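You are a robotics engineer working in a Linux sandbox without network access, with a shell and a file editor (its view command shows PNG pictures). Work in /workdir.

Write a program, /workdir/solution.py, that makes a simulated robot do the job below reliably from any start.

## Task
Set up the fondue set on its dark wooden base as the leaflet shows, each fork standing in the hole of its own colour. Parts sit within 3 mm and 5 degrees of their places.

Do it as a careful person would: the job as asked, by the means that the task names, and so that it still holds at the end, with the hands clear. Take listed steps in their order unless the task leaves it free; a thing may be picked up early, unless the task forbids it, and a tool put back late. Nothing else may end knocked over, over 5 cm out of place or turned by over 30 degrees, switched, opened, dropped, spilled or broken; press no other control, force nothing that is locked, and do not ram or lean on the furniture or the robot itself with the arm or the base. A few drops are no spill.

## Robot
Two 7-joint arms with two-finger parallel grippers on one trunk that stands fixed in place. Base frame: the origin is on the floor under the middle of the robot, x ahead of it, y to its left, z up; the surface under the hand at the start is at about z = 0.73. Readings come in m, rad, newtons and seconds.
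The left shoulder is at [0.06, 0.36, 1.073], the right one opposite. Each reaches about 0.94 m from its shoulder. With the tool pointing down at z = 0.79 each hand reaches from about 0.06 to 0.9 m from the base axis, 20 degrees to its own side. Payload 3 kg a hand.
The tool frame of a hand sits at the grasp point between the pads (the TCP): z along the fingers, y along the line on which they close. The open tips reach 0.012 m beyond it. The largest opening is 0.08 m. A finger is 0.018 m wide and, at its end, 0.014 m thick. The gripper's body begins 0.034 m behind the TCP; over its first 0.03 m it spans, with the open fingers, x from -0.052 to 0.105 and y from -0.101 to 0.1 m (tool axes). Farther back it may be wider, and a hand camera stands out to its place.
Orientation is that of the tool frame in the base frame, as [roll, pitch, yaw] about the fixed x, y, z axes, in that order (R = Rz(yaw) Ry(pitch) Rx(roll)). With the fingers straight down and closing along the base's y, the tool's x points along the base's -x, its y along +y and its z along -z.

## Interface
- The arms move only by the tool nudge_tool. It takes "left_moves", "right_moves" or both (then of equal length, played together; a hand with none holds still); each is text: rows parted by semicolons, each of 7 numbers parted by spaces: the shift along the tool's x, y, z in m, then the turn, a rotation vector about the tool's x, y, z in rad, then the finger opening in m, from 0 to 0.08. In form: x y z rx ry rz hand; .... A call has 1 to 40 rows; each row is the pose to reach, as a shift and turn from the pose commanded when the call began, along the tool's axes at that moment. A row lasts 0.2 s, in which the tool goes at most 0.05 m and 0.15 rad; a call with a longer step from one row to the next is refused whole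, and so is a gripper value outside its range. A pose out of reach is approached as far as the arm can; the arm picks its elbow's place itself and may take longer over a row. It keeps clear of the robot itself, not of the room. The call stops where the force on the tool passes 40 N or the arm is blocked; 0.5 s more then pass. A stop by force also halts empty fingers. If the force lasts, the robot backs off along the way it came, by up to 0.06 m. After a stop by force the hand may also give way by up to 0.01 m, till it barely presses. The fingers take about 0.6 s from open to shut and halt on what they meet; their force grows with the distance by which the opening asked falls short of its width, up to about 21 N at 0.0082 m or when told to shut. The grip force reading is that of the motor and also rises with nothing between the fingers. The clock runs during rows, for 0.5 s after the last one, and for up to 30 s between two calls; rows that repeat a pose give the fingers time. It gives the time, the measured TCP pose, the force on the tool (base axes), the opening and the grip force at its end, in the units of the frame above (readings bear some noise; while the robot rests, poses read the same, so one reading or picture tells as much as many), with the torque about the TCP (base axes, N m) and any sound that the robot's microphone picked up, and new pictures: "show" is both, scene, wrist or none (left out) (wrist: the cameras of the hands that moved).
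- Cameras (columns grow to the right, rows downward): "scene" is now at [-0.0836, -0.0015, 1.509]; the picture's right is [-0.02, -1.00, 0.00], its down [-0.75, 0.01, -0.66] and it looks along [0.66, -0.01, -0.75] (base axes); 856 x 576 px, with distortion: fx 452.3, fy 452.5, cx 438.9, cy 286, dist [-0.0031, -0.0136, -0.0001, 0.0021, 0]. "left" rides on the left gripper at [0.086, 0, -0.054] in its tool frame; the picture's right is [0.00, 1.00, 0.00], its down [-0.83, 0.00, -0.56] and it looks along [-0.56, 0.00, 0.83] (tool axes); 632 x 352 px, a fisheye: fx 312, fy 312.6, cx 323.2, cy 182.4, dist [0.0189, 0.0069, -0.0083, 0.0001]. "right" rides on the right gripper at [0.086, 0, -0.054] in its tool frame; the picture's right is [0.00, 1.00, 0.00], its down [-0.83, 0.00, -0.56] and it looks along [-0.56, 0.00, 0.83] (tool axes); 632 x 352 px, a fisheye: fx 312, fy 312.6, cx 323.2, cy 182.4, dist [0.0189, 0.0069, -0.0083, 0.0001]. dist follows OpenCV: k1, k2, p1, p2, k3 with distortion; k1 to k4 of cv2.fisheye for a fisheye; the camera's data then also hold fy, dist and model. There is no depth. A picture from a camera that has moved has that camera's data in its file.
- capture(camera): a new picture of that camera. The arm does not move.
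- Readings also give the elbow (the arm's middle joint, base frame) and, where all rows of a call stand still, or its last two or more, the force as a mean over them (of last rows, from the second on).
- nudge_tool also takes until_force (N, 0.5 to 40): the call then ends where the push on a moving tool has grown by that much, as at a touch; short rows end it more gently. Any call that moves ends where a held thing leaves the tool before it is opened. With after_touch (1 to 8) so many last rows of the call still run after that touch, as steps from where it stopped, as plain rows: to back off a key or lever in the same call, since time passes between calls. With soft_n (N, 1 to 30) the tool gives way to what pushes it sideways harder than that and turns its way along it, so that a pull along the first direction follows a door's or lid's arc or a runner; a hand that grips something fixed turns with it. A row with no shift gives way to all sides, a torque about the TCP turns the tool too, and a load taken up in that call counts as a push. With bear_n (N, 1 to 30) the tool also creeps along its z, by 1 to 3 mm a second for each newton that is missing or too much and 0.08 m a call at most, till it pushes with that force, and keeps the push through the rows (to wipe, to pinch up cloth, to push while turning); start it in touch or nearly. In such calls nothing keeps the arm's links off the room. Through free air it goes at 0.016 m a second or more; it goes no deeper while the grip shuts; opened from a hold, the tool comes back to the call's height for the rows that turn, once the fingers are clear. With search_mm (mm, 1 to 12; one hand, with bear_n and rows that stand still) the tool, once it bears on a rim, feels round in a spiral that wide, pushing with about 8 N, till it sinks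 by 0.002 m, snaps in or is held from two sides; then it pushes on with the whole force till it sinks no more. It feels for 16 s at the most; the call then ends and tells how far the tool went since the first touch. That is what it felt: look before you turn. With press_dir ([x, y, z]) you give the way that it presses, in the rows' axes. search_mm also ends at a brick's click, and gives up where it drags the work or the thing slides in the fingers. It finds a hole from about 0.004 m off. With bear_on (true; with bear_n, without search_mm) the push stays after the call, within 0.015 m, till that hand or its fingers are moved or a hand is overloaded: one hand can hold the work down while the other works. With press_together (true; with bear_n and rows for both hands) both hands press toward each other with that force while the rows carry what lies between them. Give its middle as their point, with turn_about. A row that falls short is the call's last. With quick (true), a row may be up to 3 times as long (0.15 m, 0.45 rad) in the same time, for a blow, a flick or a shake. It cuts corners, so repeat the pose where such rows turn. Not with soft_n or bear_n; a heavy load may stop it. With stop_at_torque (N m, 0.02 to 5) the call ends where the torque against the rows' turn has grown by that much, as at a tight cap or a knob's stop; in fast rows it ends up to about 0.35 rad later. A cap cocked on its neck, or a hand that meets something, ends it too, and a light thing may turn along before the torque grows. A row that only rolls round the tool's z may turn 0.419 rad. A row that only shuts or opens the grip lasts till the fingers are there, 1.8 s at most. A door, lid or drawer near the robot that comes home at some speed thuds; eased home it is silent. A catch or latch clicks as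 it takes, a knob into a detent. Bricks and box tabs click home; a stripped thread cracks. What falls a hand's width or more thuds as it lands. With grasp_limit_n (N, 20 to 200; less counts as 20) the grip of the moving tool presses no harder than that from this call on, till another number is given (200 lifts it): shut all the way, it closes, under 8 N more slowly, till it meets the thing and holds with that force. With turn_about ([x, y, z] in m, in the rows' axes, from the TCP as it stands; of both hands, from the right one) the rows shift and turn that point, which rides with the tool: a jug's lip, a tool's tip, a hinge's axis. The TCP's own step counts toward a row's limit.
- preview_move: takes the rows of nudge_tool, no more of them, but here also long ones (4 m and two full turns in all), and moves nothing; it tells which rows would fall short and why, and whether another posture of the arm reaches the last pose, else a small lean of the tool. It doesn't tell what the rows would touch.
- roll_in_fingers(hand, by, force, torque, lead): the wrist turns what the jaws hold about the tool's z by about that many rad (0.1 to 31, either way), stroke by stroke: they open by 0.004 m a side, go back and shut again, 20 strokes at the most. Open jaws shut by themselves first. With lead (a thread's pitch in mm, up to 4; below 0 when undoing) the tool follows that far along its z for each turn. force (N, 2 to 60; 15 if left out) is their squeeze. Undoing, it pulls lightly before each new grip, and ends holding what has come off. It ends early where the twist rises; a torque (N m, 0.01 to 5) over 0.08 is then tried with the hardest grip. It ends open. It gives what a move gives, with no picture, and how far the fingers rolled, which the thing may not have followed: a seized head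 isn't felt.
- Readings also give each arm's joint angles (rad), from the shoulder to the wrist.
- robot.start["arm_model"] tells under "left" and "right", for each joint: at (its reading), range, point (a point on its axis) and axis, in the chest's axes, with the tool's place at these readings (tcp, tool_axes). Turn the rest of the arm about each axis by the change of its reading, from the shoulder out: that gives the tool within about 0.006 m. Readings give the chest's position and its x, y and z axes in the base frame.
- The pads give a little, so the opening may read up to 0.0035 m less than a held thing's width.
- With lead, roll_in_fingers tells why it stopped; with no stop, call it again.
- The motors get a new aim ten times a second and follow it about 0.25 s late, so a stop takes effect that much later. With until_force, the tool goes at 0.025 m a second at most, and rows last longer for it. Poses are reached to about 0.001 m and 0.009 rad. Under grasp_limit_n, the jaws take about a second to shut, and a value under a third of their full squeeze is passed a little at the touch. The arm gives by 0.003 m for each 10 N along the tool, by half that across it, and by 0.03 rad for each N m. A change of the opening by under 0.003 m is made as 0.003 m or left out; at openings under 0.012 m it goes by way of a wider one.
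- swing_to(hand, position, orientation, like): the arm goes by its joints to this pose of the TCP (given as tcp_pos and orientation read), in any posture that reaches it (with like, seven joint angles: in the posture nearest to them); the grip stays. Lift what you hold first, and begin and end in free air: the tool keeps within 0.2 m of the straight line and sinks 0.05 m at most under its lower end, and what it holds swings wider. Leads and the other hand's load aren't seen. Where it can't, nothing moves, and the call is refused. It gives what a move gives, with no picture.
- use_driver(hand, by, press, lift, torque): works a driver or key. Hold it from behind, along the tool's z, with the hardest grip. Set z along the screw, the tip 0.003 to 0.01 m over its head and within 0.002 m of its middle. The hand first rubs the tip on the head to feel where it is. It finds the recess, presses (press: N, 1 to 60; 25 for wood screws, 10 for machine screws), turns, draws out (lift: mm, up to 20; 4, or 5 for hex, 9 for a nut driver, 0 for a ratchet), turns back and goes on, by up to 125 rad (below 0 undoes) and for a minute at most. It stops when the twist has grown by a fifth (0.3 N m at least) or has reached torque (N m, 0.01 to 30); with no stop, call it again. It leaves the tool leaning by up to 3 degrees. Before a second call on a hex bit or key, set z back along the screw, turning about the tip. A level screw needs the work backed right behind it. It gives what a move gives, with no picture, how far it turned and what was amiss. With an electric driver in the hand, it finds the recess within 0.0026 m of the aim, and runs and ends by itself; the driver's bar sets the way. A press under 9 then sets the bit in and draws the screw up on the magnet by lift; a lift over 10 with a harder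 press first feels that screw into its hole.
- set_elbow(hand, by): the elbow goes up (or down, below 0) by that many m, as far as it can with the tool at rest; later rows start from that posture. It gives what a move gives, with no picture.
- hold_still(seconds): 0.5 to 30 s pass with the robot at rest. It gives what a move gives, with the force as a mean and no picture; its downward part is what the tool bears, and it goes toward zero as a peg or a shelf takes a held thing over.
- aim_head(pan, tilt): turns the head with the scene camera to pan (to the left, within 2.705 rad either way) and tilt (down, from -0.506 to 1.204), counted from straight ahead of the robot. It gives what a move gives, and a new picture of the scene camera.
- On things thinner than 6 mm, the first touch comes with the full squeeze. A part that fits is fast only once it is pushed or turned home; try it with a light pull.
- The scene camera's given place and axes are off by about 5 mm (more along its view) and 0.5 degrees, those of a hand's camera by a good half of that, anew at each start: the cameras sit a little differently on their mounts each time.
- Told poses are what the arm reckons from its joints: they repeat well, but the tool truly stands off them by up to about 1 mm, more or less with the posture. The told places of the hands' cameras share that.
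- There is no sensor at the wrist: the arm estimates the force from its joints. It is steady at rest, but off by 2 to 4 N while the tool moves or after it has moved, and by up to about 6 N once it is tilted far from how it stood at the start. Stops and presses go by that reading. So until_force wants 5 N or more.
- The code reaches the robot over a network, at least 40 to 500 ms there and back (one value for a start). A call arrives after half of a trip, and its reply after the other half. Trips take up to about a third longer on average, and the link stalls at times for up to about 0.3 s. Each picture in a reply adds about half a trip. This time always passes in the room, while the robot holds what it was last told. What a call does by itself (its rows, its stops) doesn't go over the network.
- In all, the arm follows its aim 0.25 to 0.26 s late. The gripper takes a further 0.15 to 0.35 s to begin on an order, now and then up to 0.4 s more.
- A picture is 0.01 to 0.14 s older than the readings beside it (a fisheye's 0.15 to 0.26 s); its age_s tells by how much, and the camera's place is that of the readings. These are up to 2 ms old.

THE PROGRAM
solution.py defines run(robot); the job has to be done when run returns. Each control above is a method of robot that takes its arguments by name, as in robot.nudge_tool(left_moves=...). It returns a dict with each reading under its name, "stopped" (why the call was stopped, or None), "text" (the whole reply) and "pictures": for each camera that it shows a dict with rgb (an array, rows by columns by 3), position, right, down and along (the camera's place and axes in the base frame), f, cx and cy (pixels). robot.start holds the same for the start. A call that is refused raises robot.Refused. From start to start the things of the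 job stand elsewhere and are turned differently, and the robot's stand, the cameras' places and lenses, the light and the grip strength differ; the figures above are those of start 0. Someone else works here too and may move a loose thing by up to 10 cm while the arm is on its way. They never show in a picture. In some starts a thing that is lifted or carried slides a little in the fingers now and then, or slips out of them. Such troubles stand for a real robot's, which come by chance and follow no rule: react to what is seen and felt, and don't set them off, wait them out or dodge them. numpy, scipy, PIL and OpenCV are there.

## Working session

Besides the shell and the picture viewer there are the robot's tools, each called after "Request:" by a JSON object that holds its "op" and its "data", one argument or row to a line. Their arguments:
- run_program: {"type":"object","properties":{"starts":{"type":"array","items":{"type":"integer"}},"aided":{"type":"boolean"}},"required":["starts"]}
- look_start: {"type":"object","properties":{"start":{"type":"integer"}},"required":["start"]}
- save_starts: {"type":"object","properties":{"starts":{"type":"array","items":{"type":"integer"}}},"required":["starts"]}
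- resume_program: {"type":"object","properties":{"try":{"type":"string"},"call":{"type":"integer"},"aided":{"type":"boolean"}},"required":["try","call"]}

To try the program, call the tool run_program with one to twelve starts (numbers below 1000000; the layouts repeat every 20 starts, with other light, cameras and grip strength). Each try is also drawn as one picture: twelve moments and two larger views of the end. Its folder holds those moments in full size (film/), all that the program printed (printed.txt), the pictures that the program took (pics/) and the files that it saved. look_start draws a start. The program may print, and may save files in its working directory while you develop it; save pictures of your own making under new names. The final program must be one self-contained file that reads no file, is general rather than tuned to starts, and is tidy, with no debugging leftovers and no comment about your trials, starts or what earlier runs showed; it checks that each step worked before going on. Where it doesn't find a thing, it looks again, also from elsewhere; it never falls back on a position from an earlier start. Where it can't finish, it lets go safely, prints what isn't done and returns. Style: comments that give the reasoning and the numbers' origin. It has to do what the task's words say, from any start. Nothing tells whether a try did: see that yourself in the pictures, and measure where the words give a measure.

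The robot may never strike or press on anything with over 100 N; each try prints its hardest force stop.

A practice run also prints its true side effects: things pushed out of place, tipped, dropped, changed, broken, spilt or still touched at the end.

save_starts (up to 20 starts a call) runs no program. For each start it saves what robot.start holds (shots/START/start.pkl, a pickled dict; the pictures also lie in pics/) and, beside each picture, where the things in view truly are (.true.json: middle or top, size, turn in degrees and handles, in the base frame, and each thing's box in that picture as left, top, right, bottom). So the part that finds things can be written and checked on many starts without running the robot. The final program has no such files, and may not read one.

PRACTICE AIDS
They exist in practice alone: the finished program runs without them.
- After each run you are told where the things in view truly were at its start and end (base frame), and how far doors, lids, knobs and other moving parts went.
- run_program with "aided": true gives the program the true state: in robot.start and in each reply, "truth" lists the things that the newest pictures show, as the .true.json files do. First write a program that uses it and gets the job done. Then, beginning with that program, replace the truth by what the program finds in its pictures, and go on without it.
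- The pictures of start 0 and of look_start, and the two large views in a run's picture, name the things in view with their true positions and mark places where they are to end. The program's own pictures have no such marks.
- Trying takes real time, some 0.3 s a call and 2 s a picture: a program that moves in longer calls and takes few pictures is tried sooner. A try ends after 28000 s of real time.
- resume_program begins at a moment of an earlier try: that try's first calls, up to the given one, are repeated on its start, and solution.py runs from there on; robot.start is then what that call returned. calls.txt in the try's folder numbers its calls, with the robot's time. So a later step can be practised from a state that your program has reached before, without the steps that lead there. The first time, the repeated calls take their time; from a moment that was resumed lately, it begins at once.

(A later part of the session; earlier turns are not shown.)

```bash
cd /workdir; cat src/30_kit.py
```

```text
# ---------------------------------------------------------------------------------------------
# The kit. Sizes were measured in close views and by touch. Each part's frame has its origin in
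# the middle of its underside and z along its axis; the base's x runs along its length.
# ---------------------------------------------------------------------------------------------

DECK, BLOCK_TOP, BOARD_THICKNESS = 0.020, 0.045, 0.009
FORK_HOLES = np.array([[x, y, BLOCK_TOP] for x in (-0.127, 0.127) for y in (0.05, 0.0, -0.05)])
LEG_HOLES = np.array([0.059 * heading(a) + DECK * Z for a in np.radians([90, 210, 330])])
PAINT_RADIUS, FORK_HOLE_RADIUS, LEG_HOLE_RADIUS, RECESS_RADIUS = 0.013, 0.006, 0.0041, 0.029
# Against the wood, brass has less blue for its green, the red enamel less green for its red, and
# paper more blue for its red.
GOLD_INSIDE, RED_INSIDE, PALE_INSIDE = unit([[0, -0.6, 1], [-0.5, 1, 0.3], [0.4, 0, -1]])
FINE = 0.002                    # spacing of the points that fill the height map

# The base lies in a nest of battens on the parts board, which also bears the racks and rails.
BOARD = ((-0.42, -0.093, -BOARD_THICKNESS), (0.42, 0.217, 0.0))
BLOCKS = (((-0.145, -0.075, 0), (-0.109, 0.075, BLOCK_TOP)),
          ((0.109, -0.075, 0), (0.145, 0.075, BLOCK_TOP)))
FORK_RACK = ((0.167, 0.139, 0), (0.413, 0.165, 0.030))
LEG_RACK = ((-0.158, 0.149, 0), (-0.032, 0.175, 0.011))
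FIXTURES = Solid(boxes=[
    BOARD, *BLOCKS, FORK_RACK, LEG_RACK, ((-0.145, -0.075, 0), (0.145, 0.075, DECK)),
    ((-0.155, -0.085, 0), (0.155, 0.085, 0.006)),
    ((-0.369, -0.088, 0), (-0.361, 0.052, 0.008)), ((-0.299, -0.088, 0), (-0.291, 0.052, 0.008))])
FIXTURE_SURFACE = FIXTURES.points(FINE)
FORK_SLOTS = np.array([[0.185 + 0.042 * i, 0.152, 0.0] for i in range(6)])
LEG_SLOTS = np.array([[-0.05 - 0.045 * i, 0.162, 0.003] for i in range(3)])

BASE_MARKS = Edges.join(
    [circle(PAINT_RADIUS, BLOCK_TOP, BRIGHT_INSIDE, 24, hole) for hole in FORK_HOLES]
    + [circle(FORK_HOLE_RADIUS, BLOCK_TOP, DARK_INSIDE, 16, hole) for hole in FORK_HOLES]
    + [circle(LEG_HOLE_RADIUS, DECK, DARK_INSIDE, 16, hole) for hole in LEG_HOLES])


def base_marks(eye):
    """The paint rings and holes, which give the base's pose finely from close by."""
    return BASE_MARKS


def base_outline(eye):
    """What shows of the base and its board from afar; it tells their two ends apart."""
    return Edges.join([BASE_MARKS, box_outline(*BOARD, eye, ANY, 0.02)]
                      + [box_outline(*block, eye, DARK_INSIDE, 0.01) for block in BLOCKS])


# The leaflet is a sheet that leans back on two ribs and a foot plate; y points to its reader.
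LEAFLET_HALF, LEAFLET_DEPTH, LEAFLET_HEIGHT, LEAFLET_RIDGE = 0.21, 0.0965, 0.265, -0.0575
LEAFLET = Solid(boxes=[
    ((-LEAFLET_HALF, np.interp(z, (0, LEAFLET_HEIGHT), (-LEAFLET_DEPTH, LEAFLET_RIDGE - 0.004)), z),
     (LEAFLET_HALF, np.interp(z, (0, LEAFLET_HEIGHT), (LEAFLET_DEPTH, LEAFLET_RIDGE)),
      z + LEAFLET_HEIGHT / 20)) for z in np.arange(20) * LEAFLET_HEIGHT / 20])
LEAFLET_SURFACE = LEAFLET.points(FINE)


def leaflet_outline(eye):
    """The sheet's top and sides, and its foot (from the front) or the plate's (from behind)."""
    top, front, back = (np.array([0, y, z]) for y, z in (
        (LEAFLET_RIDGE, LEAFLET_HEIGHT), (LEAFLET_DEPTH, 0), (-LEAFLET_DEPTH, 0.002)))
    side, from_behind = LEAFLET_HALF * X, eye[1] < 0
    foot = back if from_behind else front
    pieces = [line(top - side, top + side, Z, PALE_INSIDE, 40),
              line(foot - side, foot + side, -Z, PALE_INSIDE, 40)]
    for end in (side, -side):
        pieces.append(line(top + end, front + end, end, PALE_INSIDE, 20))
        pieces.append(line(back + end, front + end, end, PALE_INSIDE, 12 * from_behind))
    return Edges.join(pieces)


GREY = (0.6, 1.5)               # blue over red of a colourless thing in any light; wood has 0.5
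AIMED_MISFIT = 0.67             # a third of the job's tolerance is kept in hand for errors of sight
UPSET = 0.12                    # three times the tilt that a socket allows a rod


class Part(Solid):
    """One part of the set: its shape, its look and how it is held. Its seat and its likeliest
    pose are in the base's frame; it has no pose while it is held or before it is first found."""

    shape = ()                  # tubes, and boxes if any
    circles = ()                # (radius, height) of those that show from afar; a rod has none
    patch = ()                  # (radius, height) of circles on which its colour is read
    blueness = (0.0, np.inf)    # the range of its blue as a share of its red
    stands_at = 0.0             # how far over the board it is laid out
    period = 0.0                # the turn after which it looks and fits the same; 0 if round
    grip_radius = 0.0           # where the TCP stands: 0 on the axis, else astride a wall
    grip_height = 0.0
    widths = ()                 # the least and the most that the fingers read when they hold it
    opening = FULL_OPENING
    most_lean = np.radians(45)
    over_flange = False         # whether the finger tips stand just above a part of it
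    sink = 0.0                  # how far it goes into what holds it
    sockets = ()                # for a rod, the places where it can stand

    def __init__(self, pose=None):
        super().__init__(*self.shape)
        self.name = type(self).__name__.lower()
        self.surface, self.skin = self.points(FINE), self.points(0.008)
        self.height, self.radius = self.surface[:, 2].max(), self.tubes[:, 1].max()
        self.middle = self.height / 2 * Z
        self.patch_points = np.concatenate([ring_points(r, z, 24) for r, z in self.patch])
        self.pose, self.lost = pose, pose is None
        self.fallen = False                     # whether it is a rod that is in no socket
        self.askew = False                      # whether a mishap may have turned it unseen
        self.gripped = self.in_hand = None      # its pose in the tool frame: at first, and now
        self.seat, self.rests_on = None, []
        self.displaced = []                     # the forks moved out of its way, with their places
        self.tries, self.allowed = 0, AIMED_MISFIT

    # Its look

    def edges(self, eye):
        """The edges of its body, for a camera at `eye`."""
        raise NotImplementedError

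    def marks(self, eye):
        """Further edges, which tell how a round body is turned."""
        return []

    def unhidden(self, pieces, eye):
        edges = Edges.join(pieces)
        return edges.only(~self.hides(edges.points, eye))

    def outline(self, eye):
        return self.unhidden(self.edges(eye) + self.marks(eye), eye)

    def marks_found(self, view, pose):
        """How many points of its marks lie on edges of the picture, and how many are in sight."""
        edges, normals, _ = edges_in_sight(view, lambda eye: self.unhidden(self.marks(eye), eye), pose)
        pixels = view.project(pose(edges.points))
        found, weight = match_edges(view, pixels, normals, edges.contrast, 2)
        return np.sum(weight * (np.abs(np.sum((found - pixels) * normals, 1)) < 1.6)), len(weight)

    def colour_in(self, view, pose):
        colours = view.colours(pose(self.patch_points))
        return np.median(colours, 0) + 1 if len(colours) else None

    def shows(self, view, fit):
        """Whether a fit is one of this part, by its edges and by its colour."""
        colour = self.colour_in(view, fit.pose)
        return fit.support > 0.45 and fit.in_view > 0.25 and (
            colour is None or self.blueness[0] < colour[2] / colour[0] < self.blueness[1])

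    # Its grips

    def grips(self):
        """Tool poses in the part's frame; turned about the part's axis they give all others."""
        grips = []
        for lean in np.radians(np.arange(-45, 46, 7.5)):
            # A leaning finger's corner reaches lower than its tip.
            rise = (0.009 * abs(np.sin(lean)) + 0.012 * (np.cos(lean) - 1)) * self.over_flange
            grips += [Pose((0, y, self.grip_height + rise), tool_turn(0, lean))
                      for y in {self.grip_radius, -self.grip_radius}
                      if abs(lean) < self.most_lean + 1e-6]
        return grips

    def can_grip(self, p, R, askew):
        return np.ones(p.shape[:-1], bool)

    def readings(self, pose):
        """The poses that look the same as this one, yet call for other grips."""
        return [pose]

    def feel_turn(self, width):
        """How far it is turned from what was thought, by the width at which it is held."""
        return 0.0

    # Its seat

    @property
    def aim(self):
        """The seat, moved most of the way to where the parts under it were seen to stand."""
        offsets = [below.pose.p - below.seat.p for below in self.rests_on]
        return self.seat.shifted(0.7 * np.mean(offsets, 0) * (1, 1, 0)) if offsets else self.seat

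    @property
    def misfit(self):
        """How far from its seat it was last seen, as a share of the job's 3 mm and 5 degrees."""
        if self.lost or self.pose is None or self.seat is None:
            return np.inf
        off = self.seat.inv() @ self.pose
        turn = wrap(off.yaw, self.period) if self.period else 0
        return max(np.linalg.norm(off(self.middle) - self.middle) / 0.003,
                   np.hypot(off.tilt, turn) / np.radians(5))


class Cup(Part):
    shape = ([(0.025, 0.028, 0.0, 0.036), (0.0, 0.025, 0.0, 0.003)],)
    circles = ((0.025, 0.036), (0.028, 0.036))
    patch, blueness = ((0.008, 0.0355), (0.016, 0.0355)), GREY
    grip_height, widths, opening, sink = 0.027, (0.052, 0.059), 0.076, 0.0105

    def edges(self, eye):
        # The polished wall mirrors the wood around it; only the bright lip stands out.
        return [circle(0.025, 0.0356, DARK_INSIDE, 64), circle(0.028, 0.0349, BRIGHT_INSIDE, 64)]


class Crown(Part):
    shape = ([(0.0, 0.024, 0.0, 0.006), (0.0, 0.029, 0.006, 0.010), (0.0105, 0.0145, 0.010, 0.024)],)
    circles = ((0.029, 0.009), (0.0105, 0.024))
    patch, blueness = ((0.017, 0.010), (0.026, 0.010)), (0.0, 0.72)
    period = np.pi / 6
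    grip_height, widths, opening, sink = 0.0245, (0.025, 0.032), 0.052, 0.006
    most_lean, over_flange = np.radians(30), True
    DOTS = Edges.join([circle(0.0025, 0.010, DARK_INSIDE, 8, 0.022 * heading(a))
                       for a in np.radians(np.arange(0, 360, 30))])

    def edges(self, eye):
        return [rim(0.0288, 0.009, 1, 1, eye, GOLD_INSIDE), rim(0.0288, 0.0067, 1, -1, eye, GOLD_INSIDE),
                circle(0.01075, 0.0235, DARK_INSIDE, 32)]

    def marks(self, eye):
        return [self.DOTS]


class Ring(Part):
    shape = ([(0.047, 0.071, 0.0, 0.009)],)
    circles = ((0.071, 0.006), (0.047, 0.006))
    patch, blueness = ((0.052, 0.009), (0.066, 0.009)), GREY
    stands_at = 0.008
    period = 2 * np.pi / 3
    grip_radius, grip_height, widths, opening, sink = 0.059, 0.009, (0.021, 0.028), 0.044, 0.0095
    most_lean = np.radians(22.5)
    HOLES = Edges.join([circle(0.0045, 0.009, ANY, 20, hole) for hole in LEG_HOLES])

    def edges(self, eye):
        return [rim(r, z, wall, face, eye, DARK_INSIDE, count=72)
                for r, wall in ((0.071, 1), (0.047, -1))
                for z, face in ((0.0086, 1), (0.0005, -1))]

    def marks(self, eye):
        return [self.HOLES]

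    def can_grip(self, p, R, askew):
        """Between the holes, so that the pins come up clear of the fingers."""
        return np.linalg.norm(p[..., None, :2] - LEG_HOLES[:, :2], axis=-1).min(-1) > 0.02


class Pot(Part):
    shape = ([(0.0712, 0.0745, 0.024, 0.079), (0.0, 0.069, 0.013, 0.024), (0.0, 0.046, 0.0, 0.013)],
             [((-0.019, 0.070, 0.058), (0.019, 0.091, 0.0652)),
              ((-0.019, -0.091, 0.058), (0.019, -0.070, 0.0652))])
    circles = ((0.071, 0.079), (0.0745, 0.079))
    patch, blueness = ((0.04, 0.079), (0.06, 0.079)), GREY
    period = np.pi
    grip_radius, grip_height, widths, opening, sink = 0.073, 0.066, (0.0008, 0.0075), 0.030, 0.0065
    most_lean = np.radians(22.5)

    def edges(self, eye):
        return [circle(0.071, 0.0778, -RED_INSIDE, 120), fillet(0.0744, 0.0795, 1, 0.0024, eye, count=120),
                flanks(0.0744, 0.025, 0.070, eye, count=16),
                fillet(0.0744, 0.009, -1, 0.015, eye, count=120)]

    def marks(self, eye):
        # The boxes above are the handles' cores; their skins lie 1 mm further out, rounded.
        handles = Edges.join([box_outline(low - 0.001, high + 0.001, eye, ANY, 0.0015, 0.0042)
                              for low, high in self.boxes])
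        return [handles.only(np.abs(handles.points[:, 1]) > 0.078)]

    def can_grip(self, p, R, askew):
        """Beside a handle, and with the camera on that side, so that it sees the handle."""
        beside = np.abs(p[..., 0])
        return (beside > 0.034) & (beside < 0.064) & (R[..., 0, 0] * p[..., 0] < 0)


class Collar(Part):
    shape = ([(0.040, 0.070, 0.0, 0.005), (0.040, 0.076, 0.005, 0.008), (0.040, 0.043, 0.008, 0.024)],)
    circles = ((0.076, 0.007), (0.040, 0.024))
    patch, blueness = ((0.055, 0.008), (0.069, 0.008)), GREY
    grip_radius, grip_height, widths, opening, sink = 0.0415, 0.0225, (0.0008, 0.0075), 0.026, 0.0065
    most_lean, over_flange = np.radians(22.5), True

    def edges(self, eye):
        return [rim(0.076, 0.008, 1, 1, eye, count=96), rim(0.076, 0.006, 1, -1, eye, count=96),
                rim(0.043, 0.0235, 1, 1, eye, crease=ANY), circle(0.0399, 0.0235)]


class Rod(Part):
    """A part that stands only in a socket. One that has fallen is taken from the side, and the
    other hand then takes it from there as if it stood."""

    barrel = ()                 # radius, bottom and top of its thick stretch
    holds = ()                  # the heights at which it is held out to the other hand

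    @property
    def barrel_middle(self):
        return np.mean(self.barrel[1:]) * Z

    def likeness(self, colours):
        """A measure that is higher on its barrel than on what is around."""
        raise NotImplementedError

    def socket_at(self, pose):
        """The pose, nearest to this one, in which it stands in a socket; None if it is in none."""
        return next((upright(socket, pose.yaw) for socket in self.sockets
                     if pose.tilt < UPSET and np.linalg.norm(socket - pose.p) < 0.01), None)

    def side_grips(self, to_hand_over):
        """Tool poses across it, which stop the finger tips 1.5 mm short of what it lies on. For
        the other hand to take it, the camera and the hand's lean must keep away from its top."""
        holds = self.holds if to_hand_over else np.arange(0.008, self.height - 0.005, 0.02)
        grips = []
        for z, side, degrees in itertools.product(holds, (1, -1), range(45, 136, 15)):
            if not to_hand_over or degrees >= 75 and z + 0.11 < self.grip_height or (
                    degrees >= 90 and side == 1):
                lean = np.radians(degrees)
                short = 0.012 * np.sin(lean) + 0.009 * abs(np.cos(lean)) - self.barrel[0] + 0.0015
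                grips.append(Pose((-side * short, 0, z), tool_turn(0, side * lean)))
        return grips


class Leg(Rod):
    shape = ([(0.0, 0.00375, 0.0, 0.087), (0.0, 0.0073, 0.008, 0.079)],)
    barrel = (0.0073, 0.008, 0.079)
    patch, blueness = ((0.0073, 0.03), (0.0073, 0.055)), GREY
    grip_height, widths, opening, sink = 0.060, (0.011, 0.018), 0.030, 0.008
    sockets = (*LEG_SLOTS, *(LEG_HOLES - sink * Z))
    holds = (0.018, 0.028)

    def edges(self, eye):
        return [flanks(0.0073, 0.010, 0.077, eye, DARK_INSIDE, 24),
                rim(0.0073, 0.008, 1, -1, eye, DARK_INSIDE, count=32),
                rim(0.0073, 0.079, 1, 1, eye, DARK_INSIDE, ANY, count=32)]

    def likeness(self, colours):
        return -np.log(colours.mean(-1) + 10) - 2 * np.linalg.norm(tint_of(colours), axis=-1)

    def readings(self, pose):
        return [pose, pose @ Pose(self.height * Z, rot(np.pi * X))][:1 + (pose.tilt > UPSET)]


class Fork(Rod):
    shape = ([(0.0, 0.0052, 0.0, 0.088), (0.0, 0.002, 0.088, 0.165)],
             [((-0.004, -0.0004, 0.165), (0.004, 0.0004, 0.194))])
    barrel = (0.0052, 0.0, 0.088)
    patch = ((0.001, 0.045), (0.001, 0.06), (0.001, 0.075))
    period = np.pi
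    grip_height, widths, opening, sink = 0.175, (0.0008, 0.012), 0.018, 0.035
    sockets = (*FORK_SLOTS, *(FORK_HOLES - sink * Z))
    holds = (0.01, 0.025, 0.04, 0.055, 0.075, 0.11)
    STEM = Solid(shape[0])
    # The head is a Y of wire. Its two branches show well; the tines are mostly between the pads.
    BRANCHES = [Pose(0.165 * Z, rot(slant * Y)) for slant in (0.29, -0.29)]
    HEAD = (0.0081, 0.0027)     # what the fingers read across both tines, and on their flat
    tint = None                 # of its handle, once that has been seen

    def edges(self, eye):
        # It is seen against the holes and their paint, whose rims must not pass for its own.
        contrast = ANY if self.tint is None else -unit(self.tint)
        return [flanks(0.0052, 0.003, 0.085, eye, contrast, 16),
                rim(0.0051, 0.0, 1, -1, eye, contrast, count=32),
                rim(0.0052, 0.0882, 1, 1, eye, contrast, count=32)]

    def marks(self, eye):
        """Its steel: the shaft and, where its turn is known and the pads leave them free, the
        branches."""
        if self.askew or self.pose is None and abs(self.gripped.R[1, 1]) > 0.5:
            return [flanks(0.002, 0.1, 0.16, eye, count=16)]
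        return [flanks(0.002, 0.1, 0.16, eye, count=10)] + [
            flanks(0.0012, 0.005, 0.0095, pose.inv()(eye), count=8).placed(pose) for pose in self.BRANCHES]

    def unhidden(self, pieces, eye):
        edges = Edges.join(pieces)
        return edges.only(~self.STEM.hides(edges.points, eye))

    def likeness(self, colours):
        tints, hue = tint_of(colours), unit(self.tint)
        return np.maximum(tints @ hue - np.linalg.norm(np.cross(tints, hue), axis=-1), 0)

    def shows(self, view, fit):
        """Its thin edges are matched by chance more often, so its colour must be in sight, unless
        it is just where it was known to be. The glossy handle mirrors the wood, which moves its hue
        by up to 35 degrees and takes up to a third of its tint; steel and wood have under half."""
        colour = self.colour_in(view, fit.pose)
        if fit.support < 0.55 or fit.in_view < 0.25:
            return False
        if colour is None:
            return self.tint is not None and not self.lost and fit.support > 0.8
        return self.tint is None or tint_of(colour) @ unit(self.tint) > max(
            np.cos(np.radians(42)) * np.linalg.norm(tint_of(colour)), 0.5 * np.linalg.norm(self.tint))

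    def can_grip(self, p, R, askew):
        """Across both tines, which keeps it from turning; if it may be askew, by their flat, as
        the pads then turn it square."""
        return np.abs(R[..., int(askew), 1]) > 0.999

    def readings(self, pose):
        return [spun(pose, turn) for turn in np.arange(6 if self.fallen else 1) * np.pi / 6]

    def feel_turn(self, width):
        """Friction can hold the head skewed between the pads. Which way is not felt, so the two
        are tried in turn; from the width across the tines on, it is nearer to that than to flat."""
        across, flat = self.HEAD
        self.askew &= width > flat + 0.0013
        if not self.askew:
            return 0.0
        if width > across - 0.0003:
            return np.pi / 2
        return (-1) ** self.tries * (np.arcsin(width / np.hypot(across, flat)) - np.arctan2(flat, across))
```

```bash
cd /workdir; cat src/20_space.py
```

```text
# ---------------------------------------------------------------------------------------------
# The hands, and the room that they need
# ---------------------------------------------------------------------------------------------

def fingers(opening):
    """Pad, slanted shank and root of both fingers, in the tool frame."""
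    half = opening / 2
    left = [((-0.009, half, -0.012), (0.009, half + 0.014, 0.012)),
            ((-0.010, half + 0.002, -0.021), (0.010, half + 0.021, -0.012)),
            ((-0.010, half + 0.008, -0.034), (0.010, half + 0.027, -0.021))]
    return Solid(boxes=left + [((a[0], -b[1], a[2]), (b[0], -a[1], b[2])) for a, b in left])


def pad_outline(opening):
    """Edges of the black pads and of their white shanks, as the hand camera sees them. The sizes
    were fitted to pictures of many cameras, whose mounts' errors average out."""
    front, top, tip, seam, back = 0.00875, -0.00595, 0.009, 0.0092, 0.0141
    pieces = []
    for mirror in ((1, 1, 1), (1, -1, 1)):
        for a, b, outward, contrast, count in (
                ((front, seam, top + 0.002), (front, seam, tip - 0.002), Y, DARK_INSIDE, 14),
                ((0.007, seam - 0.001, top), (-0.007, seam - 0.001, top), Y, DARK_INSIDE, 10),
                ((front, 0.001, tip), (front, seam - 0.001, tip), Z, DARK_INSIDE, 8),
                ((front, seam + 0.001, tip), (front, back - 0.001, tip), Z, ANY, 3),
                ((front, 0.002, top), (front, seam - 0.001, top), -Z, ANY, 6),
                ((front, back, top + 0.004), (front, back, tip - 0.002), Y, ANY, 10)):
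            a, b = (np.add(p, opening / 2 * Y) * mirror for p in (a, b))
            pieces.append(line(a, b, outward * mirror, contrast, count))
    return Edges.join(pieces)


# The hand in its tool frame, measured in side views: the body; then the box on its back, the
# camera, its strut, and the arm's last link.
PALM = ((-0.024, -0.103, -0.112), (0.024, 0.103, -0.034))
HAND = Solid([(0.046, 0.046, -0.20, -0.107)],
             [PALM, ((-0.053, -0.018, -0.082), (-0.025, 0.018, -0.040)),
              ((0.078, -0.017, -0.082), (0.112, 0.017, -0.046)),
              ((0.024, -0.007, -0.098), (0.078, 0.007, -0.070))])
HAND_SKIN = HAND.points(0.014)
# The hand camera's nominal place on the tool: it looks 34.2 degrees back toward the fingers.
CAMERA_MOUNT = Pose((0.086, 0, -0.054), rot(-0.5971 * Y) @ rot(np.pi / 2 * Z))

# The clearance that is ample, (sideways, below). The wrist's is large because the arm picks its
# elbow's place itself, which moves the wrist by a few cm.
AMPLE_FINGERS, AMPLE_HAND, AMPLE_WRIST = (0.0075, 0.003), (0.02, 0.012), (0.04, 0.04)
AMPLE_UNDER_WAY = (0.015, 0.015)


class HeightMap:
    """How high the things on the table stand at each place. The hand always comes from above,
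    so whatever is under a thing's top counts as solid. `clutter` is a second such map, of things
    whose heights are only guessed."""

    CELL = 0.0025
    ORIGIN = np.array([0.0, -1.0])
    SHAPE = (520, 800)

    def __init__(self, level, clutter=None):
        self.heights = np.full(self.SHAPE, level, np.float32)
        self.clutter = clutter or self
        self.grown = {}

    @classmethod
    def places(cls, z):
        xy = np.moveaxis(np.indices(cls.SHAPE), 0, -1) * cls.CELL + cls.ORIGIN
        return np.dstack([xy, np.full(cls.SHAPE, z)])

    @classmethod
    def cells(cls, points):
        return tuple(np.clip(((points[..., i] - float(cls.ORIGIN[i])) / cls.CELL + 0.5)
                             .astype(np.int32), 0, cls.SHAPE[i] - 1) for i in range(2))

    def add(self, points):
        """Raises the map to these surface points, which lie closer together than its cells."""
        np.maximum.at(self.heights, self.cells(points), points[:, 2].astype(np.float32))
        self.grown = {}

    def within(self, margin):
        """The map of the greatest heights within `margin`."""
        radius = int(round(margin / self.CELL))
        if radius not in self.grown:
            disc = cv2.getStructuringElement(cv2.MORPH_ELLIPSE, (2 * radius + 1,) * 2)
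            self.grown[radius] = cv2.dilate(self.heights, disc)
        return self.grown[radius]

    def gap(self, points, margin=0.0):
        """How far each set of points (..., n, 3) stands above everything within `margin`."""
        return np.min(points[..., 2] - self.within(margin)[self.cells(points)], -1)

    def room(self, points, ample):
        """Clearance of each set of points as a share of `ample`: 1 at most, and below 0 where
        they are inside something."""
        cells, (sideways, below) = self.cells(points), ample
        gaps = {share: np.min(points[..., 2] - self.within(share * sideways)[cells], -1)
                for share in (0.33, 0.67, 1.0)}
        return np.max([np.minimum(share, gap / below) for share, gap in gaps.items()], 0)


# ---------------------------------------------------------------------------------------------
# The arms
# ---------------------------------------------------------------------------------------------

DOWN = np.diag([-1.0, 1.0, -1.0])
FULL_OPENING = 0.08
# Lengths from the arm model: TCP to the wrist's level, the wrist's sideways step, shoulder to
# elbow, elbow to wrist, and the angle by which the forearm's axis misses the elbow.
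WRIST_BACK, WRIST_STEP, UPPER_ARM, FOREARM, FOREARM_SKEW = 0.207, 0.088, 0.3266, 0.3928, 0.2116
LONGEST_REACH = 0.708           # 11 mm short of the stretched arm
# Wrist and forearm, as the head camera shows them, are covered by balls of 52 mm radius. Their
# centres: (along the wrist's hinge toward the other arm, back along the forearm).
WRIST_BALLS = ((0, 0), (0.04, 0), (0.08, 0), (0.075, 0.06), (0.055, 0.12), (0.02, 0.18), (0, 0.24))
WRIST_DOME = 0.052 * np.concatenate([ring_points(np.sin(t), -np.cos(t), count)
                                     for t, count in ((0, 1), (0.5, 6), (1.0, 10), (1.5, 12))])


def tool_turn(yaw, lean=0.0):
    """Fingers down, camera behind them when seen along `yaw`; lean tips them away from it."""
    return rot(yaw * Z) @ rot(-lean * Y) @ DOWN


class Posture:
    """Where wrist and forearm stand for tool poses (p, R), with the elbow up."""

    def __init__(self, arm, p, R):
        z = R[..., 2]
        hub = p - WRIST_BACK * z
        outward = unit((hub - arm.shoulder) * [1, 1, 0])
        forearm = unit(outward - 0.5 * Z)
        for _ in range(4):
            step = unit(forearm - np.sum(forearm * z, -1, keepdims=True) * z)
            wrist = hub - WRIST_STEP * step
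            reach = np.linalg.norm(wrist - arm.shoulder, axis=-1, keepdims=True)
            ahead = (wrist - arm.shoulder) / reach
            up = unit(Z - ahead[..., 2:] * ahead)
            cosine = (FOREARM ** 2 + reach ** 2 - UPPER_ARM ** 2) / (2 * FOREARM * reach)
            slope = np.arccos(np.clip(cosine, -1, 1)) + FOREARM_SKEW
            forearm = np.cos(slope) * ahead - np.sin(slope) * up
        self.wrist, self.forearm, self.reach = wrist, forearm, reach[..., 0]
        slope -= FOREARM_SKEW
        self.elbow = wrist - FOREARM * (np.cos(slope) * ahead - np.sin(slope) * up)
        self.hinge = -arm.mirror * np.cross(z, step)
        bend = (np.arccos(np.clip(np.sum(forearm * z, -1), -1, 1))
                * np.sign(np.sum(step * outward, -1)))
        # The last joint reads 0 with the camera toward the wrist; the two arms are mirrored.
        roll = arm.mirror * np.arctan2(np.sum(step * R[..., 1], -1), -np.sum(step * R[..., 0], -1))
        middle, half_range = np.mean(arm.roll_range), np.ptp(arm.roll_range) / 2
        self.roll = middle + wrap(roll - middle)
        # 1 is comfortable and 0 the limit: of the arm's length, of folding it (0.26 m), of the
        # wrist coming straight (its two rolls then line up), and of the last joint's range.
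        self.ease = np.minimum.reduce([
            (LONGEST_REACH - self.reach) / 0.03, (self.reach - 0.26) / 0.04,
            (bend - 0.25) / 0.2, (half_range - 0.25 - np.abs(self.roll - middle)) / 0.2,
            np.ones_like(self.reach)])

    def skin(self):
        """Points on the underside of the wrist and of the forearm's last 0.24 m."""
        centres = [self.wrist + a * self.hinge - b * self.forearm for a, b in WRIST_BALLS]
        points = np.stack(centres, -2)[..., None, :] + WRIST_DOME
        return points.reshape(*self.reach.shape, len(centres) * len(WRIST_DOME), 3).astype(np.float32)


def straight(poses, stride):
    """Rows that lead from pose to pose in even steps of at most `stride` m, or 5 rad for each m
    of it."""
    efforts = np.cumsum([0] + [max(np.linalg.norm(b.p - a.p), 1e-9,
                                   np.linalg.norm(rotvec(a.R.T @ b.R)) / 5) / stride
                               for a, b in zip(poses, poses[1:])])
    marks = np.interp(np.linspace(0, efforts[-1], int(efforts[-1]) + 2)[1:-1], efforts,
                      np.arange(len(poses)))
    return [poses[int(mark)].toward(poses[int(mark) + 1], mark % 1) for mark in marks] + [poses[-1]]


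class Trouble(Exception):
    """Something did not go as planned; the text says what."""


class Arm:
    """One arm with its hand camera. Every move is reckoned from the measured pose, so that the
    small steady gap between that and the commanded one drops out."""

    def __init__(self, robot, side):
        self.robot, self.side = robot, side
        self.mirror = -1 if side == "left" else 1
        start = robot.start
        model = start["arm_model"][side]
        self.shoulder = np.add(start["chest position"], model["point"][0])
        self.roll_range = model["range"][6]
        self.take_readings(start)
        self.opening = FULL_OPENING
        self.mount_error, self.mount_support = Pose(), 0.0

    def take_readings(self, reply):
        self.reply = reply
        angles = reply[self.side + "_orientation"]
        self.pose = Pose(reply[self.side + "_tcp_pos"],
                         Rotation.from_euler("xyz", angles).as_matrix())
        self.width = reply[self.side + "_gripper_width"]

    def run(self, poses, show=False, **options):
        """Plays these poses as rows. Tells whether a touch that was asked for ended them."""
        origin = self.pose
        while poses:
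            steps = [origin.inv() @ pose for pose in poses[:40]]
            turns = [rotvec(step.R) for step in steps]
            # A rotation vector flips at half a turn, so a call ends well before that.
            count = next((i for i, t in enumerate(turns) if np.linalg.norm(t) > 2.6), len(turns))
            rows = [" ".join(f"{v:.6f}" for v in (*step.p, *turn, self.opening))
                    for step, turn in zip(steps[:count], turns)]
            if show and count == len(poses):
                options["show"] = "wrist"
            try:
                reply = self.robot.nudge_tool(**{self.side + "_moves": ";".join(rows)}, **options)
            except self.robot.Refused as refusal:
                raise Trouble(f"a move was refused: {refusal}") from refusal
            self.take_readings(reply)
            stopped = reply["stopped"] or ""
            if "as much as was asked" in stopped or "it sank" in stopped:
                return True
            if stopped or "out of reach" in reply["text"]:
                raise Trouble(stopped or f"the {self.side} arm fell short")
            origin, poses = poses[count - 1], poses[count:]
        return False

    def glide(self, goal, stride=0.015, show=False, **options):
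        """A straight move at `stride` m a row. The arm follows 0.25 s late and a picture is as
        much older again, so two rows that stand still come before one."""
        return self.run(straight([self.pose, goal], stride) + [goal] * (2 * show), show, **options)

    def follow(self, route):
        """Plays a route and gives the view from its end."""
        self.run(route + route[-1:] * 2, show=True)
        return self.view()

    def set_opening(self, opening):
        if opening != self.opening:
            self.opening = opening
            self.run([self.pose] * 3)

    def raise_elbow(self):
        """The elbow can sink over many moves. From 2 cm on, that takes the wrist further from its
        reckoned place than the clearance allows for."""
        lack = Posture(self, self.pose.p, self.pose.R).elbow[2] - self.reply[self.side + "_elbow"][2]
        if lack > 0.02:
            with suppress(self.robot.Refused):
                self.take_readings(self.robot.set_elbow(hand=self.side, by=float(lack)))

    def is_near(self, goal):
        off = self.pose.inv() @ goal
        return np.linalg.norm(off.p) < 0.02 and np.linalg.norm(rotvec(off.R)) < 0.2

    def holds(self, part):
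        return self.opening == 0 and part.widths[0] < self.width < part.widths[1]

    def view(self):
        """The hand camera's picture, from the last reply if it came with one."""
        picture = self.reply.get("pictures", {}).get(self.side)
        if picture is None:
            picture = self.robot.capture(camera=self.side)["pictures"][self.side]
        view = View(picture)
        self.pose = view.pose @ CAMERA_MOUNT.inv()
        view.pose, view.arm = view.pose @ self.mount_error, self
        view.screens = [(self.pose, fingers(self.width)), (self.pose, Solid(boxes=[PALM]))]
        return view

    def calibrate(self):
        """Finds how the camera sits on its mount from where it sees the wide open fingers, whose
        place is known. The try in which most of their outline agreed is kept."""
        view, pads = self.view(), pad_outline(self.width)
        view.pose, view.screens = CAMERA_MOUNT, []
        # The mount is off by some 3 mm and 0.25 degrees, and more along the line of sight.
        guess = Guess(Pose(), [0.003, 0.003, 0.004, 0.004, 0.004, 0.004], CAMERA_MOUNT)
        fit = search([view], lambda eye: pads, guess)
        if fit.support > self.mount_support:
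            self.mount_error = CAMERA_MOUNT.inv() @ fit.pose.inv() @ CAMERA_MOUNT
            self.mount_support = fit.support

    def score(self, heights, p, R, *openings):
        """How well the arm can stand at many tool poses: the least of its ease and of the
        clearances of fingers (at these openings), hand and wrist, each 1 where ample."""
        score = Posture(self, p, R).ease
        for skin, ample in (*((fingers(opening).points(0.007), AMPLE_FINGERS) for opening in openings),
                            (HAND_SKIN, AMPLE_HAND), (None, AMPLE_WRIST)):
            ok = score > 0
            points = Posture(self, p[ok], R[ok]).skin() if skin is None else carried(skin, p[ok], R[ok])
            score[ok] = np.minimum(score[ok], heights.room(points, ample))
        return score
```

```bash
cd /workdir; cat src/10_core.py
```

```text
import copy
import itertools
from contextlib import suppress
from functools import partial

import cv2
import numpy as np
from scipy.optimize import linear_sum_assignment
from scipy.spatial import KDTree
from scipy.spatial.transform import Rotation

X, Y, Z = np.eye(3)


# ---------------------------------------------------------------------------------------------
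# Poses
# ---------------------------------------------------------------------------------------------

def unit(v):
    v = np.asarray(v, float)
    return v / (np.linalg.norm(v, axis=-1, keepdims=True) + 1e-12)


def rot(vector):
    """Rotation matrix of a rotation vector."""
    return cv2.Rodrigues(np.asarray(vector, float))[0]


def rotvec(matrix):
    return Rotation.from_matrix(matrix).as_rotvec()


def wrap(angle, period=2 * np.pi):
    return (angle + period / 2) % period - period / 2


def heading(angle):
    return np.array([np.cos(angle), np.sin(angle), 0.0])


def swing(a, b):
    """The smallest rotation that takes direction a to direction b."""
    axis = np.cross(a, b)
    return rot(unit(axis) * np.arctan2(np.linalg.norm(axis), np.dot(a, b)))


class Pose:
    """A rigid placement: `a @ b` chains two, `a(points)` carries points into a's parent frame."""

    def __init__(self, p=(0, 0, 0), R=None):
        self.p = np.array(p, float)
        self.R = np.eye(3) if R is None else np.array(R, float)

    def __matmul__(self, other):
        return Pose(self.p + self.R @ other.p, self.R @ other.R)

    def __call__(self, points):
        return np.asarray(points, float) @ self.R.T + self.p

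    def inv(self):
        return Pose(-self.R.T @ self.p, self.R.T)

    def shifted(self, by):
        return Pose(self.p + by, self.R)

    def stepped(self, x):
        """Shifted by x[:3] and turned about its own origin by x[3:], both in its own axes."""
        return self @ Pose(x[:3], rot(x[3:6]))

    def toward(self, other, share):
        return Pose(self.p + share * (other.p - self.p),
                    self.R @ rot(share * rotvec(self.R.T @ other.R)))

    @property
    def axis(self):
        return self.R[:, 2]

    @property
    def tilt(self):
        return np.arccos(np.clip(self.R[2, 2], -1, 1))

    @property
    def yaw(self):
        level = swing(self.axis, Z) @ self.R
        return np.arctan2(level[1, 0], level[0, 0])


def upright(p, yaw=0.0):
    return Pose(p, rot(yaw * Z))


def spun(pose, angle):
    """Turned about its own axis."""
    return pose @ Pose(R=rot(angle * Z))


def carried(points, p, R):
    """Points (n, 3) placed at each of many poses (p, R)."""
    turned = np.matmul(points.astype(np.float32), np.swapaxes(R, -1, -2).astype(np.float32))
    return turned + p[..., None, :].astype(np.float32)


def grid(*spans):
    """All points of a grid about zero; each span is (half of its length, step)."""
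    ticks = [np.arange(-round(half / step), round(half / step) + 1) * step for half, step in spans]
    return np.stack(np.meshgrid(*ticks, indexing="ij"), -1)


def ring_points(radius, z, count, at=(0, 0)):
    angles = (np.arange(count) + 0.5) * 2 * np.pi / count
    return np.column_stack([at[0] + radius * np.cos(angles), at[1] + radius * np.sin(angles),
                            np.full(count, z)])


class Solid:
    """A body made of tubes about its z axis (inner radius, outer radius, bottom, top) and of
    boxes (low corner, high corner)."""

    def __init__(self, tubes=(), boxes=()):
        self.tubes = np.array(tubes, float).reshape(-1, 4)
        self.boxes = np.array(boxes, float).reshape(-1, 2, 3)

    def points(self, gap):
        """Points on its faces, at most `gap` apart."""
        def ticks(a, b):
            return np.linspace(a, b, int(np.ceil((b - a) / gap)) + 1)

        found = []
        for inner, outer, z0, z1 in self.tubes:
            levels = [(r, z) for r in ticks(inner, outer) for z in (z0, z1)]
            levels += [(r, z) for r in (inner, outer) if r for z in ticks(z0, z1)[1:-1]]
            found += [ring_points(r, z, int(2 * np.pi * r / gap) + 1) for r, z in levels]
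        for box, flat in itertools.product(self.boxes, range(3)):
            spans = [box[:, i] if i == flat else ticks(*box[:, i]) for i in range(3)]
            found.append(np.stack(np.meshgrid(*spans), -1).reshape(-1, 3))
        return np.concatenate(found)

    def hides(self, points, eye, skin=0.0005):
        """Whether the lines from `points` to `eye` pass deeper than `skin` through the body."""
        p = points[:, None]
        d = eye - p + 1e-12
        a, b = (self.boxes[:, 0] + skin - p) / d, (self.boxes[:, 1] - skin - p) / d
        in_box = np.maximum(np.minimum(a, b).max(-1), 0) < np.minimum(np.maximum(a, b).min(-1), 1)
        inner, outer, z0, z1 = self.tubes.T
        a, b = (z0 + skin - p[..., 2]) / d[..., 2], (z1 - skin - p[..., 2]) / d[..., 2]
        enter, leave = np.maximum(np.minimum(a, b), 0), np.minimum(np.maximum(a, b), 1)
        closest = -np.sum(p[..., :2] * d[..., :2], -1) / np.sum(d[..., :2] ** 2, -1)
        first, last, least = (np.hypot(p[..., 0] + t * d[..., 0], p[..., 1] + t * d[..., 1])
                              for t in (enter, leave, np.clip(closest, enter, leave)))
        in_tube = (enter < leave) & (least < outer - skin) & (np.maximum(first, last) > inner + skin)
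        return in_box.any(1) | in_tube.any(1)


# ---------------------------------------------------------------------------------------------
# Pictures, and fitting models to their edges
# ---------------------------------------------------------------------------------------------

class View:
    """A picture with its lens, its camera's pose (axes: right, down, along) and the placed
    solids that may stand in the line of sight."""

    def __init__(self, picture):
        self.rgb = np.asarray(picture["rgb"], np.float32)
        self.smooth = cv2.GaussianBlur(self.rgb, (0, 0), 0.7)
        self.focal = np.array([picture["f"], picture.get("fy", picture["f"])], float)
        self.centre = np.array([picture["cx"], picture["cy"]], float)
        self.dist = np.array(picture.get("dist", np.zeros(5)), float)
        self.fisheye = picture.get("model") == "fisheye"
        axes = np.column_stack([picture["right"], picture["down"], picture["along"]])
        u, _, vt = np.linalg.svd(axes)
        self.pose = Pose(picture["position"], u @ vt)
        self.arm = None
        self.screens = []

    def behind(self, screens):
        view = copy.copy(self)
        view.screens = self.screens + screens
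        return view

    def project(self, points):
        local = (np.asarray(points) - self.pose.p) @ self.pose.R
        x, y, z = local[..., 0], local[..., 1], local[..., 2]
        k = self.dist
        if self.fisheye:
            r = np.hypot(x, y) + 1e-12
            t = np.minimum(np.arctan2(r, z), 1.6)
            t2 = t * t
            s = t * (1 + t2 * (k[0] + t2 * (k[1] + t2 * (k[2] + t2 * k[3])))) / r
            u, v = x * s, y * s
        else:
            z = np.maximum(z, 1e-3)
            x, y = x / z, y / z
            r2 = np.minimum(x * x + y * y, 2.5)
            s = 1 + r2 * (k[0] + r2 * (k[1] + r2 * k[4]))
            u = x * s + 2 * k[2] * x * y + k[3] * (r2 + 2 * x * x)
            v = y * s + k[2] * (r2 + 2 * y * y) + 2 * k[3] * x * y
        return np.stack([u, v], -1) * self.focal + self.centre

    def read(self, pixels):
        """The colours at these pixel positions, interpolated."""
        flat = np.asarray(pixels, np.float32).reshape(-1, 2)
        padded = np.zeros(((len(flat) // 1024 + 1) * 1024, 2), np.float32)
        padded[:len(flat)] = flat
        out = cv2.remap(self.smooth, padded.reshape(-1, 1024, 2), None, cv2.INTER_LINEAR,
                        borderMode=cv2.BORDER_REPLICATE)
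        return out.reshape(-1, 3)[:len(flat)].reshape(np.shape(pixels)[:-1] + (3,))

    def frames(self, pixels):
        """Which pixels lie in the picture; a fisheye's corners are black from 1.1 f on."""
        size = np.array(self.rgb.shape[1::-1])
        inside = np.all((pixels > 3) & (pixels < size - 4), -1)
        if self.fisheye:
            inside &= np.linalg.norm(pixels - self.centre, axis=-1) < 1.1 * self.focal[0]
        return inside

    def sees(self, points):
        seen = self.frames(self.project(points))
        for pose, solid in self.screens:
            inverse = pose.inv()
            seen[seen] = ~solid.hides(inverse(points[seen]), inverse(self.pose.p))
        return seen

    def colours(self, points):
        """The colours of those points that are in sight."""
        return self.read(self.project(points[self.sees(points)]))


def tint_of(colours):
    """How colours depart from grey, whatever their brightness; the 10 added keep grain out."""
    logs = np.log(colours + 10)
    return logs - logs.mean(-1, keepdims=True)


# An edge's contrast is the colour weighting that rises from its inner side to its outer side.
# One whose weights sum to zero is a hue: then any step counts, provided that the tint rises so.
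ANY = np.zeros(3)
DARK_INSIDE = np.ones(3) / np.sqrt(3)
BRIGHT_INSIDE = -DARK_INSIDE


class Edges:
    """Sample points on a model's edges, each with its tangent, outward direction and contrast."""

    FIELDS = ("points", "tangents", "outward", "contrast")

    def __init__(self, points, tangents, outward, contrast=ANY):
        self.points = np.asarray(points, float)
        self.tangents, self.outward, self.contrast = (
            np.broadcast_to(a, self.points.shape) for a in (tangents, outward, contrast))

    @staticmethod
    def join(pieces):
        return Edges(*(np.concatenate([getattr(piece, name) for piece in pieces])
                       for name in Edges.FIELDS))

    def only(self, keep):
        return Edges(*(getattr(self, name)[keep] for name in self.FIELDS))

    def placed(self, pose):
        return Edges(pose(self.points), self.tangents @ pose.R.T, self.outward @ pose.R.T,
                     self.contrast)


def circle(radius, z, contrast=ANY, count=48, at=(0, 0)):
    outward = ring_points(1, 0, count)
    return Edges(ring_points(radius, z, count, at), np.cross(Z, outward), outward, contrast)


def line(a, b, outward, contrast=ANY, count=12):
    a, b = np.array(a, float), np.array(b, float)
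    return Edges(np.linspace(a, b, count), unit(b - a), outward, contrast)


def flanks(radius, z0, z1, eye, contrast=ANY, count=12):
    """The two outlines of a cylinder about the z axis, as seen from the point `eye`. Seen end on
    they get fewer points, about one for each pixel, lest one spot of the picture count many times."""
    bearing = np.arctan2(eye[1], eye[0])
    spread = np.arccos(min(radius / max(np.hypot(eye[0], eye[1]), 1e-6), 1.0))
    pieces = []
    for side in (heading(bearing + spread), heading(bearing - spread)):
        a, b = radius * side + z0 * Z, radius * side + z1 * Z
        pixels = int(300 * np.linalg.norm(unit(a - eye) - unit(b - eye))) + 1
        pieces.append(line(a, b, side, contrast, min(count, pixels) * (spread > 0.3)))
    return Edges.join(pieces)


def rim(radius, z, wall, face, eye, contrast=ANY, crease=None, count=48):
    """Where a round wall (1: it faces outward, -1: inward) meets a flat face (1: up, -1: down).

    Where just one of the two is seen, the rim stands against the background with `contrast`;
    where both are, it is a crease, which counts only if its contrast (from face to wall) is given.
    """
    ring = circle(radius, z, count=count)
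    sight = eye - ring.points
    wall_seen, face_seen = wall * np.sum(ring.outward * sight, 1) > 0, face * sight[:, 2] > 0
    both = (wall_seen & face_seen)[:, None]
    edges = Edges(ring.points, ring.tangents, wall * ring.outward + np.where(both, -face, face) * Z,
                  np.where(both, ANY if crease is None else crease, contrast))
    return edges.only((wall_seen != face_seen) | (both[:, 0] & (crease is not None)))


def fillet(radius, z, face, rounding, eye, contrast=ANY, count=48):
    """The outline of a rounded edge between an outer wall and a face (1: up, -1: down)."""
    ring = circle(radius - rounding, z - face * rounding, count=count)
    sight = eye - ring.points
    out, up = np.sum(ring.outward * sight, 1), face * sight[:, 2]
    # The angle, from the wall's normal toward the face's, at which the line of sight grazes it.
    graze = np.arccos(np.minimum(rounding / np.hypot(out, up), 1))
    angle = wrap(np.arctan2(up, out) + np.where(out > up, graze, -graze))[:, None]
    normals = np.cos(angle) * ring.outward + np.sin(angle) * face * Z
    edges = Edges(ring.points + rounding * normals, unit(np.cross(normals, sight)), normals, contrast)
    return edges.only((angle[:, 0] > 0) & (angle[:, 0] < np.pi / 2))


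def box_outline(low, high, eye, contrast=ANY, gap=0.004, rounding=0.0):
    """The edges of a box that stand against the background; they may be rounded."""
    low, high, axes = np.add(low, rounding), np.subtract(high, rounding), np.eye(3)
    pieces = []
    for i, j, k in ((0, 1, 2), (1, 2, 0), (2, 0, 1)):
        for sj, sk in itertools.product((-1, 1), repeat=2):
            corner = sj * axes[j] + sk * axes[k]
            middle = (low + high + corner * (high - low)) / 2
            if (sj * (eye - middle)[j] > 0) != (sk * (eye - middle)[k] > 0):
                outward = unit(np.cross(axes[i], eye - middle))
                outward *= np.sign(outward @ corner)
                middle, half = middle + rounding * outward, (high - low)[i] / 2
                pieces.append(line(middle - half * axes[i], middle + half * axes[i], outward,
                                   contrast, int(2 * half / gap) + 1))
    return Edges.join(pieces)


def edges_in_sight(view, outline, pose):
    """The model's edges that the view can see at this pose (in the model's frame), their
    normals in the picture, and their share of all the edges that face the camera."""
    edges = outline(pose.inv()(view.pose.p))
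    seen = view.sees(pose(edges.points))
    edges = edges.only(seen)
    placed = edges.placed(pose)
    pixels = view.project(placed.points)
    along = unit(view.project(placed.points + 1e-4 * placed.tangents) - pixels)
    normals = np.column_stack([along[:, 1], -along[:, 0]])
    out = view.project(placed.points + 1e-4 * placed.outward) - pixels
    normals *= np.where(np.sum(normals * out, 1) < 0, -1, 1)[:, None]
    return edges, normals, seen.sum() / max(len(seen), 1)


def edge_rise(inner, outer, contrast):
    """The step between the colours on an edge's two sides (..., 3), and the same as a share of
    their brightness. That makes an edge in the shade count like one in the light; the 25 grey
    levels added keep the grain of dark areas from counting."""
    step = outer - inner
    size, weighted = np.sqrt(np.einsum("...c,...c", step, step)), np.abs(contrast.sum(-1)) > 1e-4
    if np.any(contrast.any(-1) & ~weighted):
        gain = np.einsum("...c,...c", tint_of(outer) - tint_of(inner), contrast)
        size *= np.where(contrast.any(-1), np.clip(gain / 0.05, 0, 1), 1)
    rise = np.where(weighted, np.einsum("...c,...c", step, contrast), size)
    return rise, rise / ((outer + inner) @ np.full(3, 1 / 6) + 25)


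def score_edges(view, pixels, normals, contrast, gap):
    """From 0 to 1, how well sets of edge points (..., n, 2) lie within `gap` pixels of edges."""
    _, strength = edge_rise(view.read(pixels - gap * normals), view.read(pixels + gap * normals),
                            contrast)
    found = np.tanh(np.maximum(strength, 0) / 0.4) * view.frames(pixels)
    return found.sum(-1) / max(len(normals), 1)


def match_edges(view, pixels, normals, contrast, reach):
    """Looks for each edge point up to `reach` pixels along its normal. Gives the pixels found
    and a weight from 0 (nothing there) to 1 (a clear edge)."""
    along = np.column_stack([-normals[:, 1], normals[:, 0]])
    steps = np.arange(-np.ceil(reach) - 1.5, np.ceil(reach) + 1.6, 0.5)
    probes = pixels[:, None] + steps[None, :, None] * normals[:, None]
    profile = np.mean([view.read(probes + s * along[:, None]) for s in (-1, 0, 1)], 0)
    rise, strength = edge_rise(profile[:, :-4], profile[:, 4:], contrast[:, None])
    steps, left, mid, right = steps[3:-3], rise[:, :-2], rise[:, 1:-1], rise[:, 2:]
    peaks = np.where((mid >= left) & (mid > right), np.maximum(strength[:, 1:-1], 0), 0)
    best = np.argmax(np.sqrt(peaks) * np.exp(-0.5 * (steps / reach) ** 2), 1)
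    rows = np.arange(len(pixels))
    a, b, c = left[rows, best], mid[rows, best], right[rows, best]
    offset = steps[best] + 0.5 * np.clip(0.5 * (a - c) / (a - 2 * b + c - 1e-9), -0.5, 0.5)
    return pixels + offset[:, None] * normals, np.clip((peaks[rows, best] - 0.04) / 0.12, 0, 1)


class Fit:
    """A fitted pose, the share of its visible edges that were found in place (support), the
    share that was visible, and a merit that also counts against straying from the guess."""

    def __init__(self, pose, support, in_view, oddness):
        self.pose, self.support, self.in_view = pose, support, in_view
        self.merit = support * min(in_view / 0.3, 1) - 0.004 * oddness


class Guess:
    """A pose and how far it may be off: three shifts and three turns (0 for what is known), in
    the axes and about the origin of `frame`, which is the pose itself if left out."""

    def __init__(self, pose, sigma, frame=None):
        self.frame = frame or pose
        self.relative = self.frame.inv() @ pose
        self.sigma = np.asarray(sigma, float)
        self.free = np.flatnonzero(self.sigma)

    def at(self, x):
        return self.frame.stepped(x) @ self.relative

    def oddness(self, x):
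        return np.sum((x[..., self.free] / self.sigma[self.free]) ** 2, -1)


def refine(views, outline, guess, x=None, reaches=(4, 2.5, 2, 1.5)):
    """Moves a model from guess.at(x) until its edges lie on those of the pictures.

    outline(eye) gives the model's edges in its own frame for a camera at `eye` in that frame.
    """
    x = np.zeros(6) if x is None else x.copy()
    free, sigma = guess.free, guess.sigma[guess.free]
    for reach in reaches:
        pose, matches, weights, shares = guess.at(x), [], [], []
        for view in views:
            edges, normals, share = edges_in_sight(view, outline, pose)
            found, weight = match_edges(view, view.project(pose(edges.points)), normals,
                                        edges.contrast, reach)
            matches.append((view, edges.points, found, normals))
            weights.append(weight)
            shares.append(share)

        def misses(x):
            pose = guess.at(x)
            return np.concatenate([np.sum((view.project(pose(points)) - found) * normals, 1)
                                   for view, points, found, normals in matches])

        weight, miss = np.concatenate(weights), misses(x)
        slopes = np.column_stack([(misses(x + 1e-5 * np.eye(6)[i]) - miss) / 1e-5 for i in free])
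        step = np.zeros(len(free))
        for scale in (reach / 2, reach / 3, reach / 4, reach / 4):
            # Neighbouring points share their errors, so each counts as good to one pixel only.
            w = weight / (1 + ((miss + slopes @ step) / scale) ** 2) ** 2
            step = -np.linalg.solve(slopes.T @ (w[:, None] * slopes) + np.diag(sigma ** -2.0),
                                    slopes.T @ (w * miss) + x[free] / sigma ** 2)
        x[free] += step
    support = np.sum(weight * (np.abs(misses(x)) < 1.0)) / max(len(weight), 1)
    return Fit(guess.at(x), support, max(shares), guess.oddness(x))


def rate(view, outline, pose):
    """The fit of a model at just this pose."""
    return refine([view], outline, Guess(pose, np.full(6, 1e-6)), reaches=(1.5,))


def search(views, outline, guess):
    """Like refine, for a guess that may be many pixels off: a population of poses drawn from
    it is bred toward the first view's edges, and its best is refined beside the guess itself."""
    view, random, count, kept = views[0], np.random.default_rng(0), 500, 40
    best = np.zeros((1, 6))
    for round_, gap in enumerate((4, 4, 3, 3, 2, 2, 1.5, 1.5)):
        edges, normals, _ = edges_in_sight(view, outline, guess.at(best[0] * (round_ > 3)))
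        some = slice(None, None, len(normals) // 100 + 1)
        if round_:
            a, b, c = best[random.integers(len(best), size=(3, count))]
            x = a + random.random((count, 1)) * (b - c) * 0.7
            x += random.normal(size=x.shape) * guess.sigma * 0.15 * 0.7 ** round_
        else:
            x = random.normal(size=(3 * count, 6)) * guess.sigma
        x = np.concatenate([best, x])
        points = carried(guess.relative(edges.points[some]), x[:, :3],
                         Rotation.from_rotvec(x[:, 3:]).as_matrix())
        scores = score_edges(view, view.project(guess.frame(points)), normals[some],
                             edges.contrast[some], gap) - 0.003 * guess.oddness(x)
        best = x[np.argsort(-scores)[:kept]]
    fits = [refine(views, outline, guess, x) for x in (None, best[0])]
    return max(fits, key=lambda fit: fit.merit)
```

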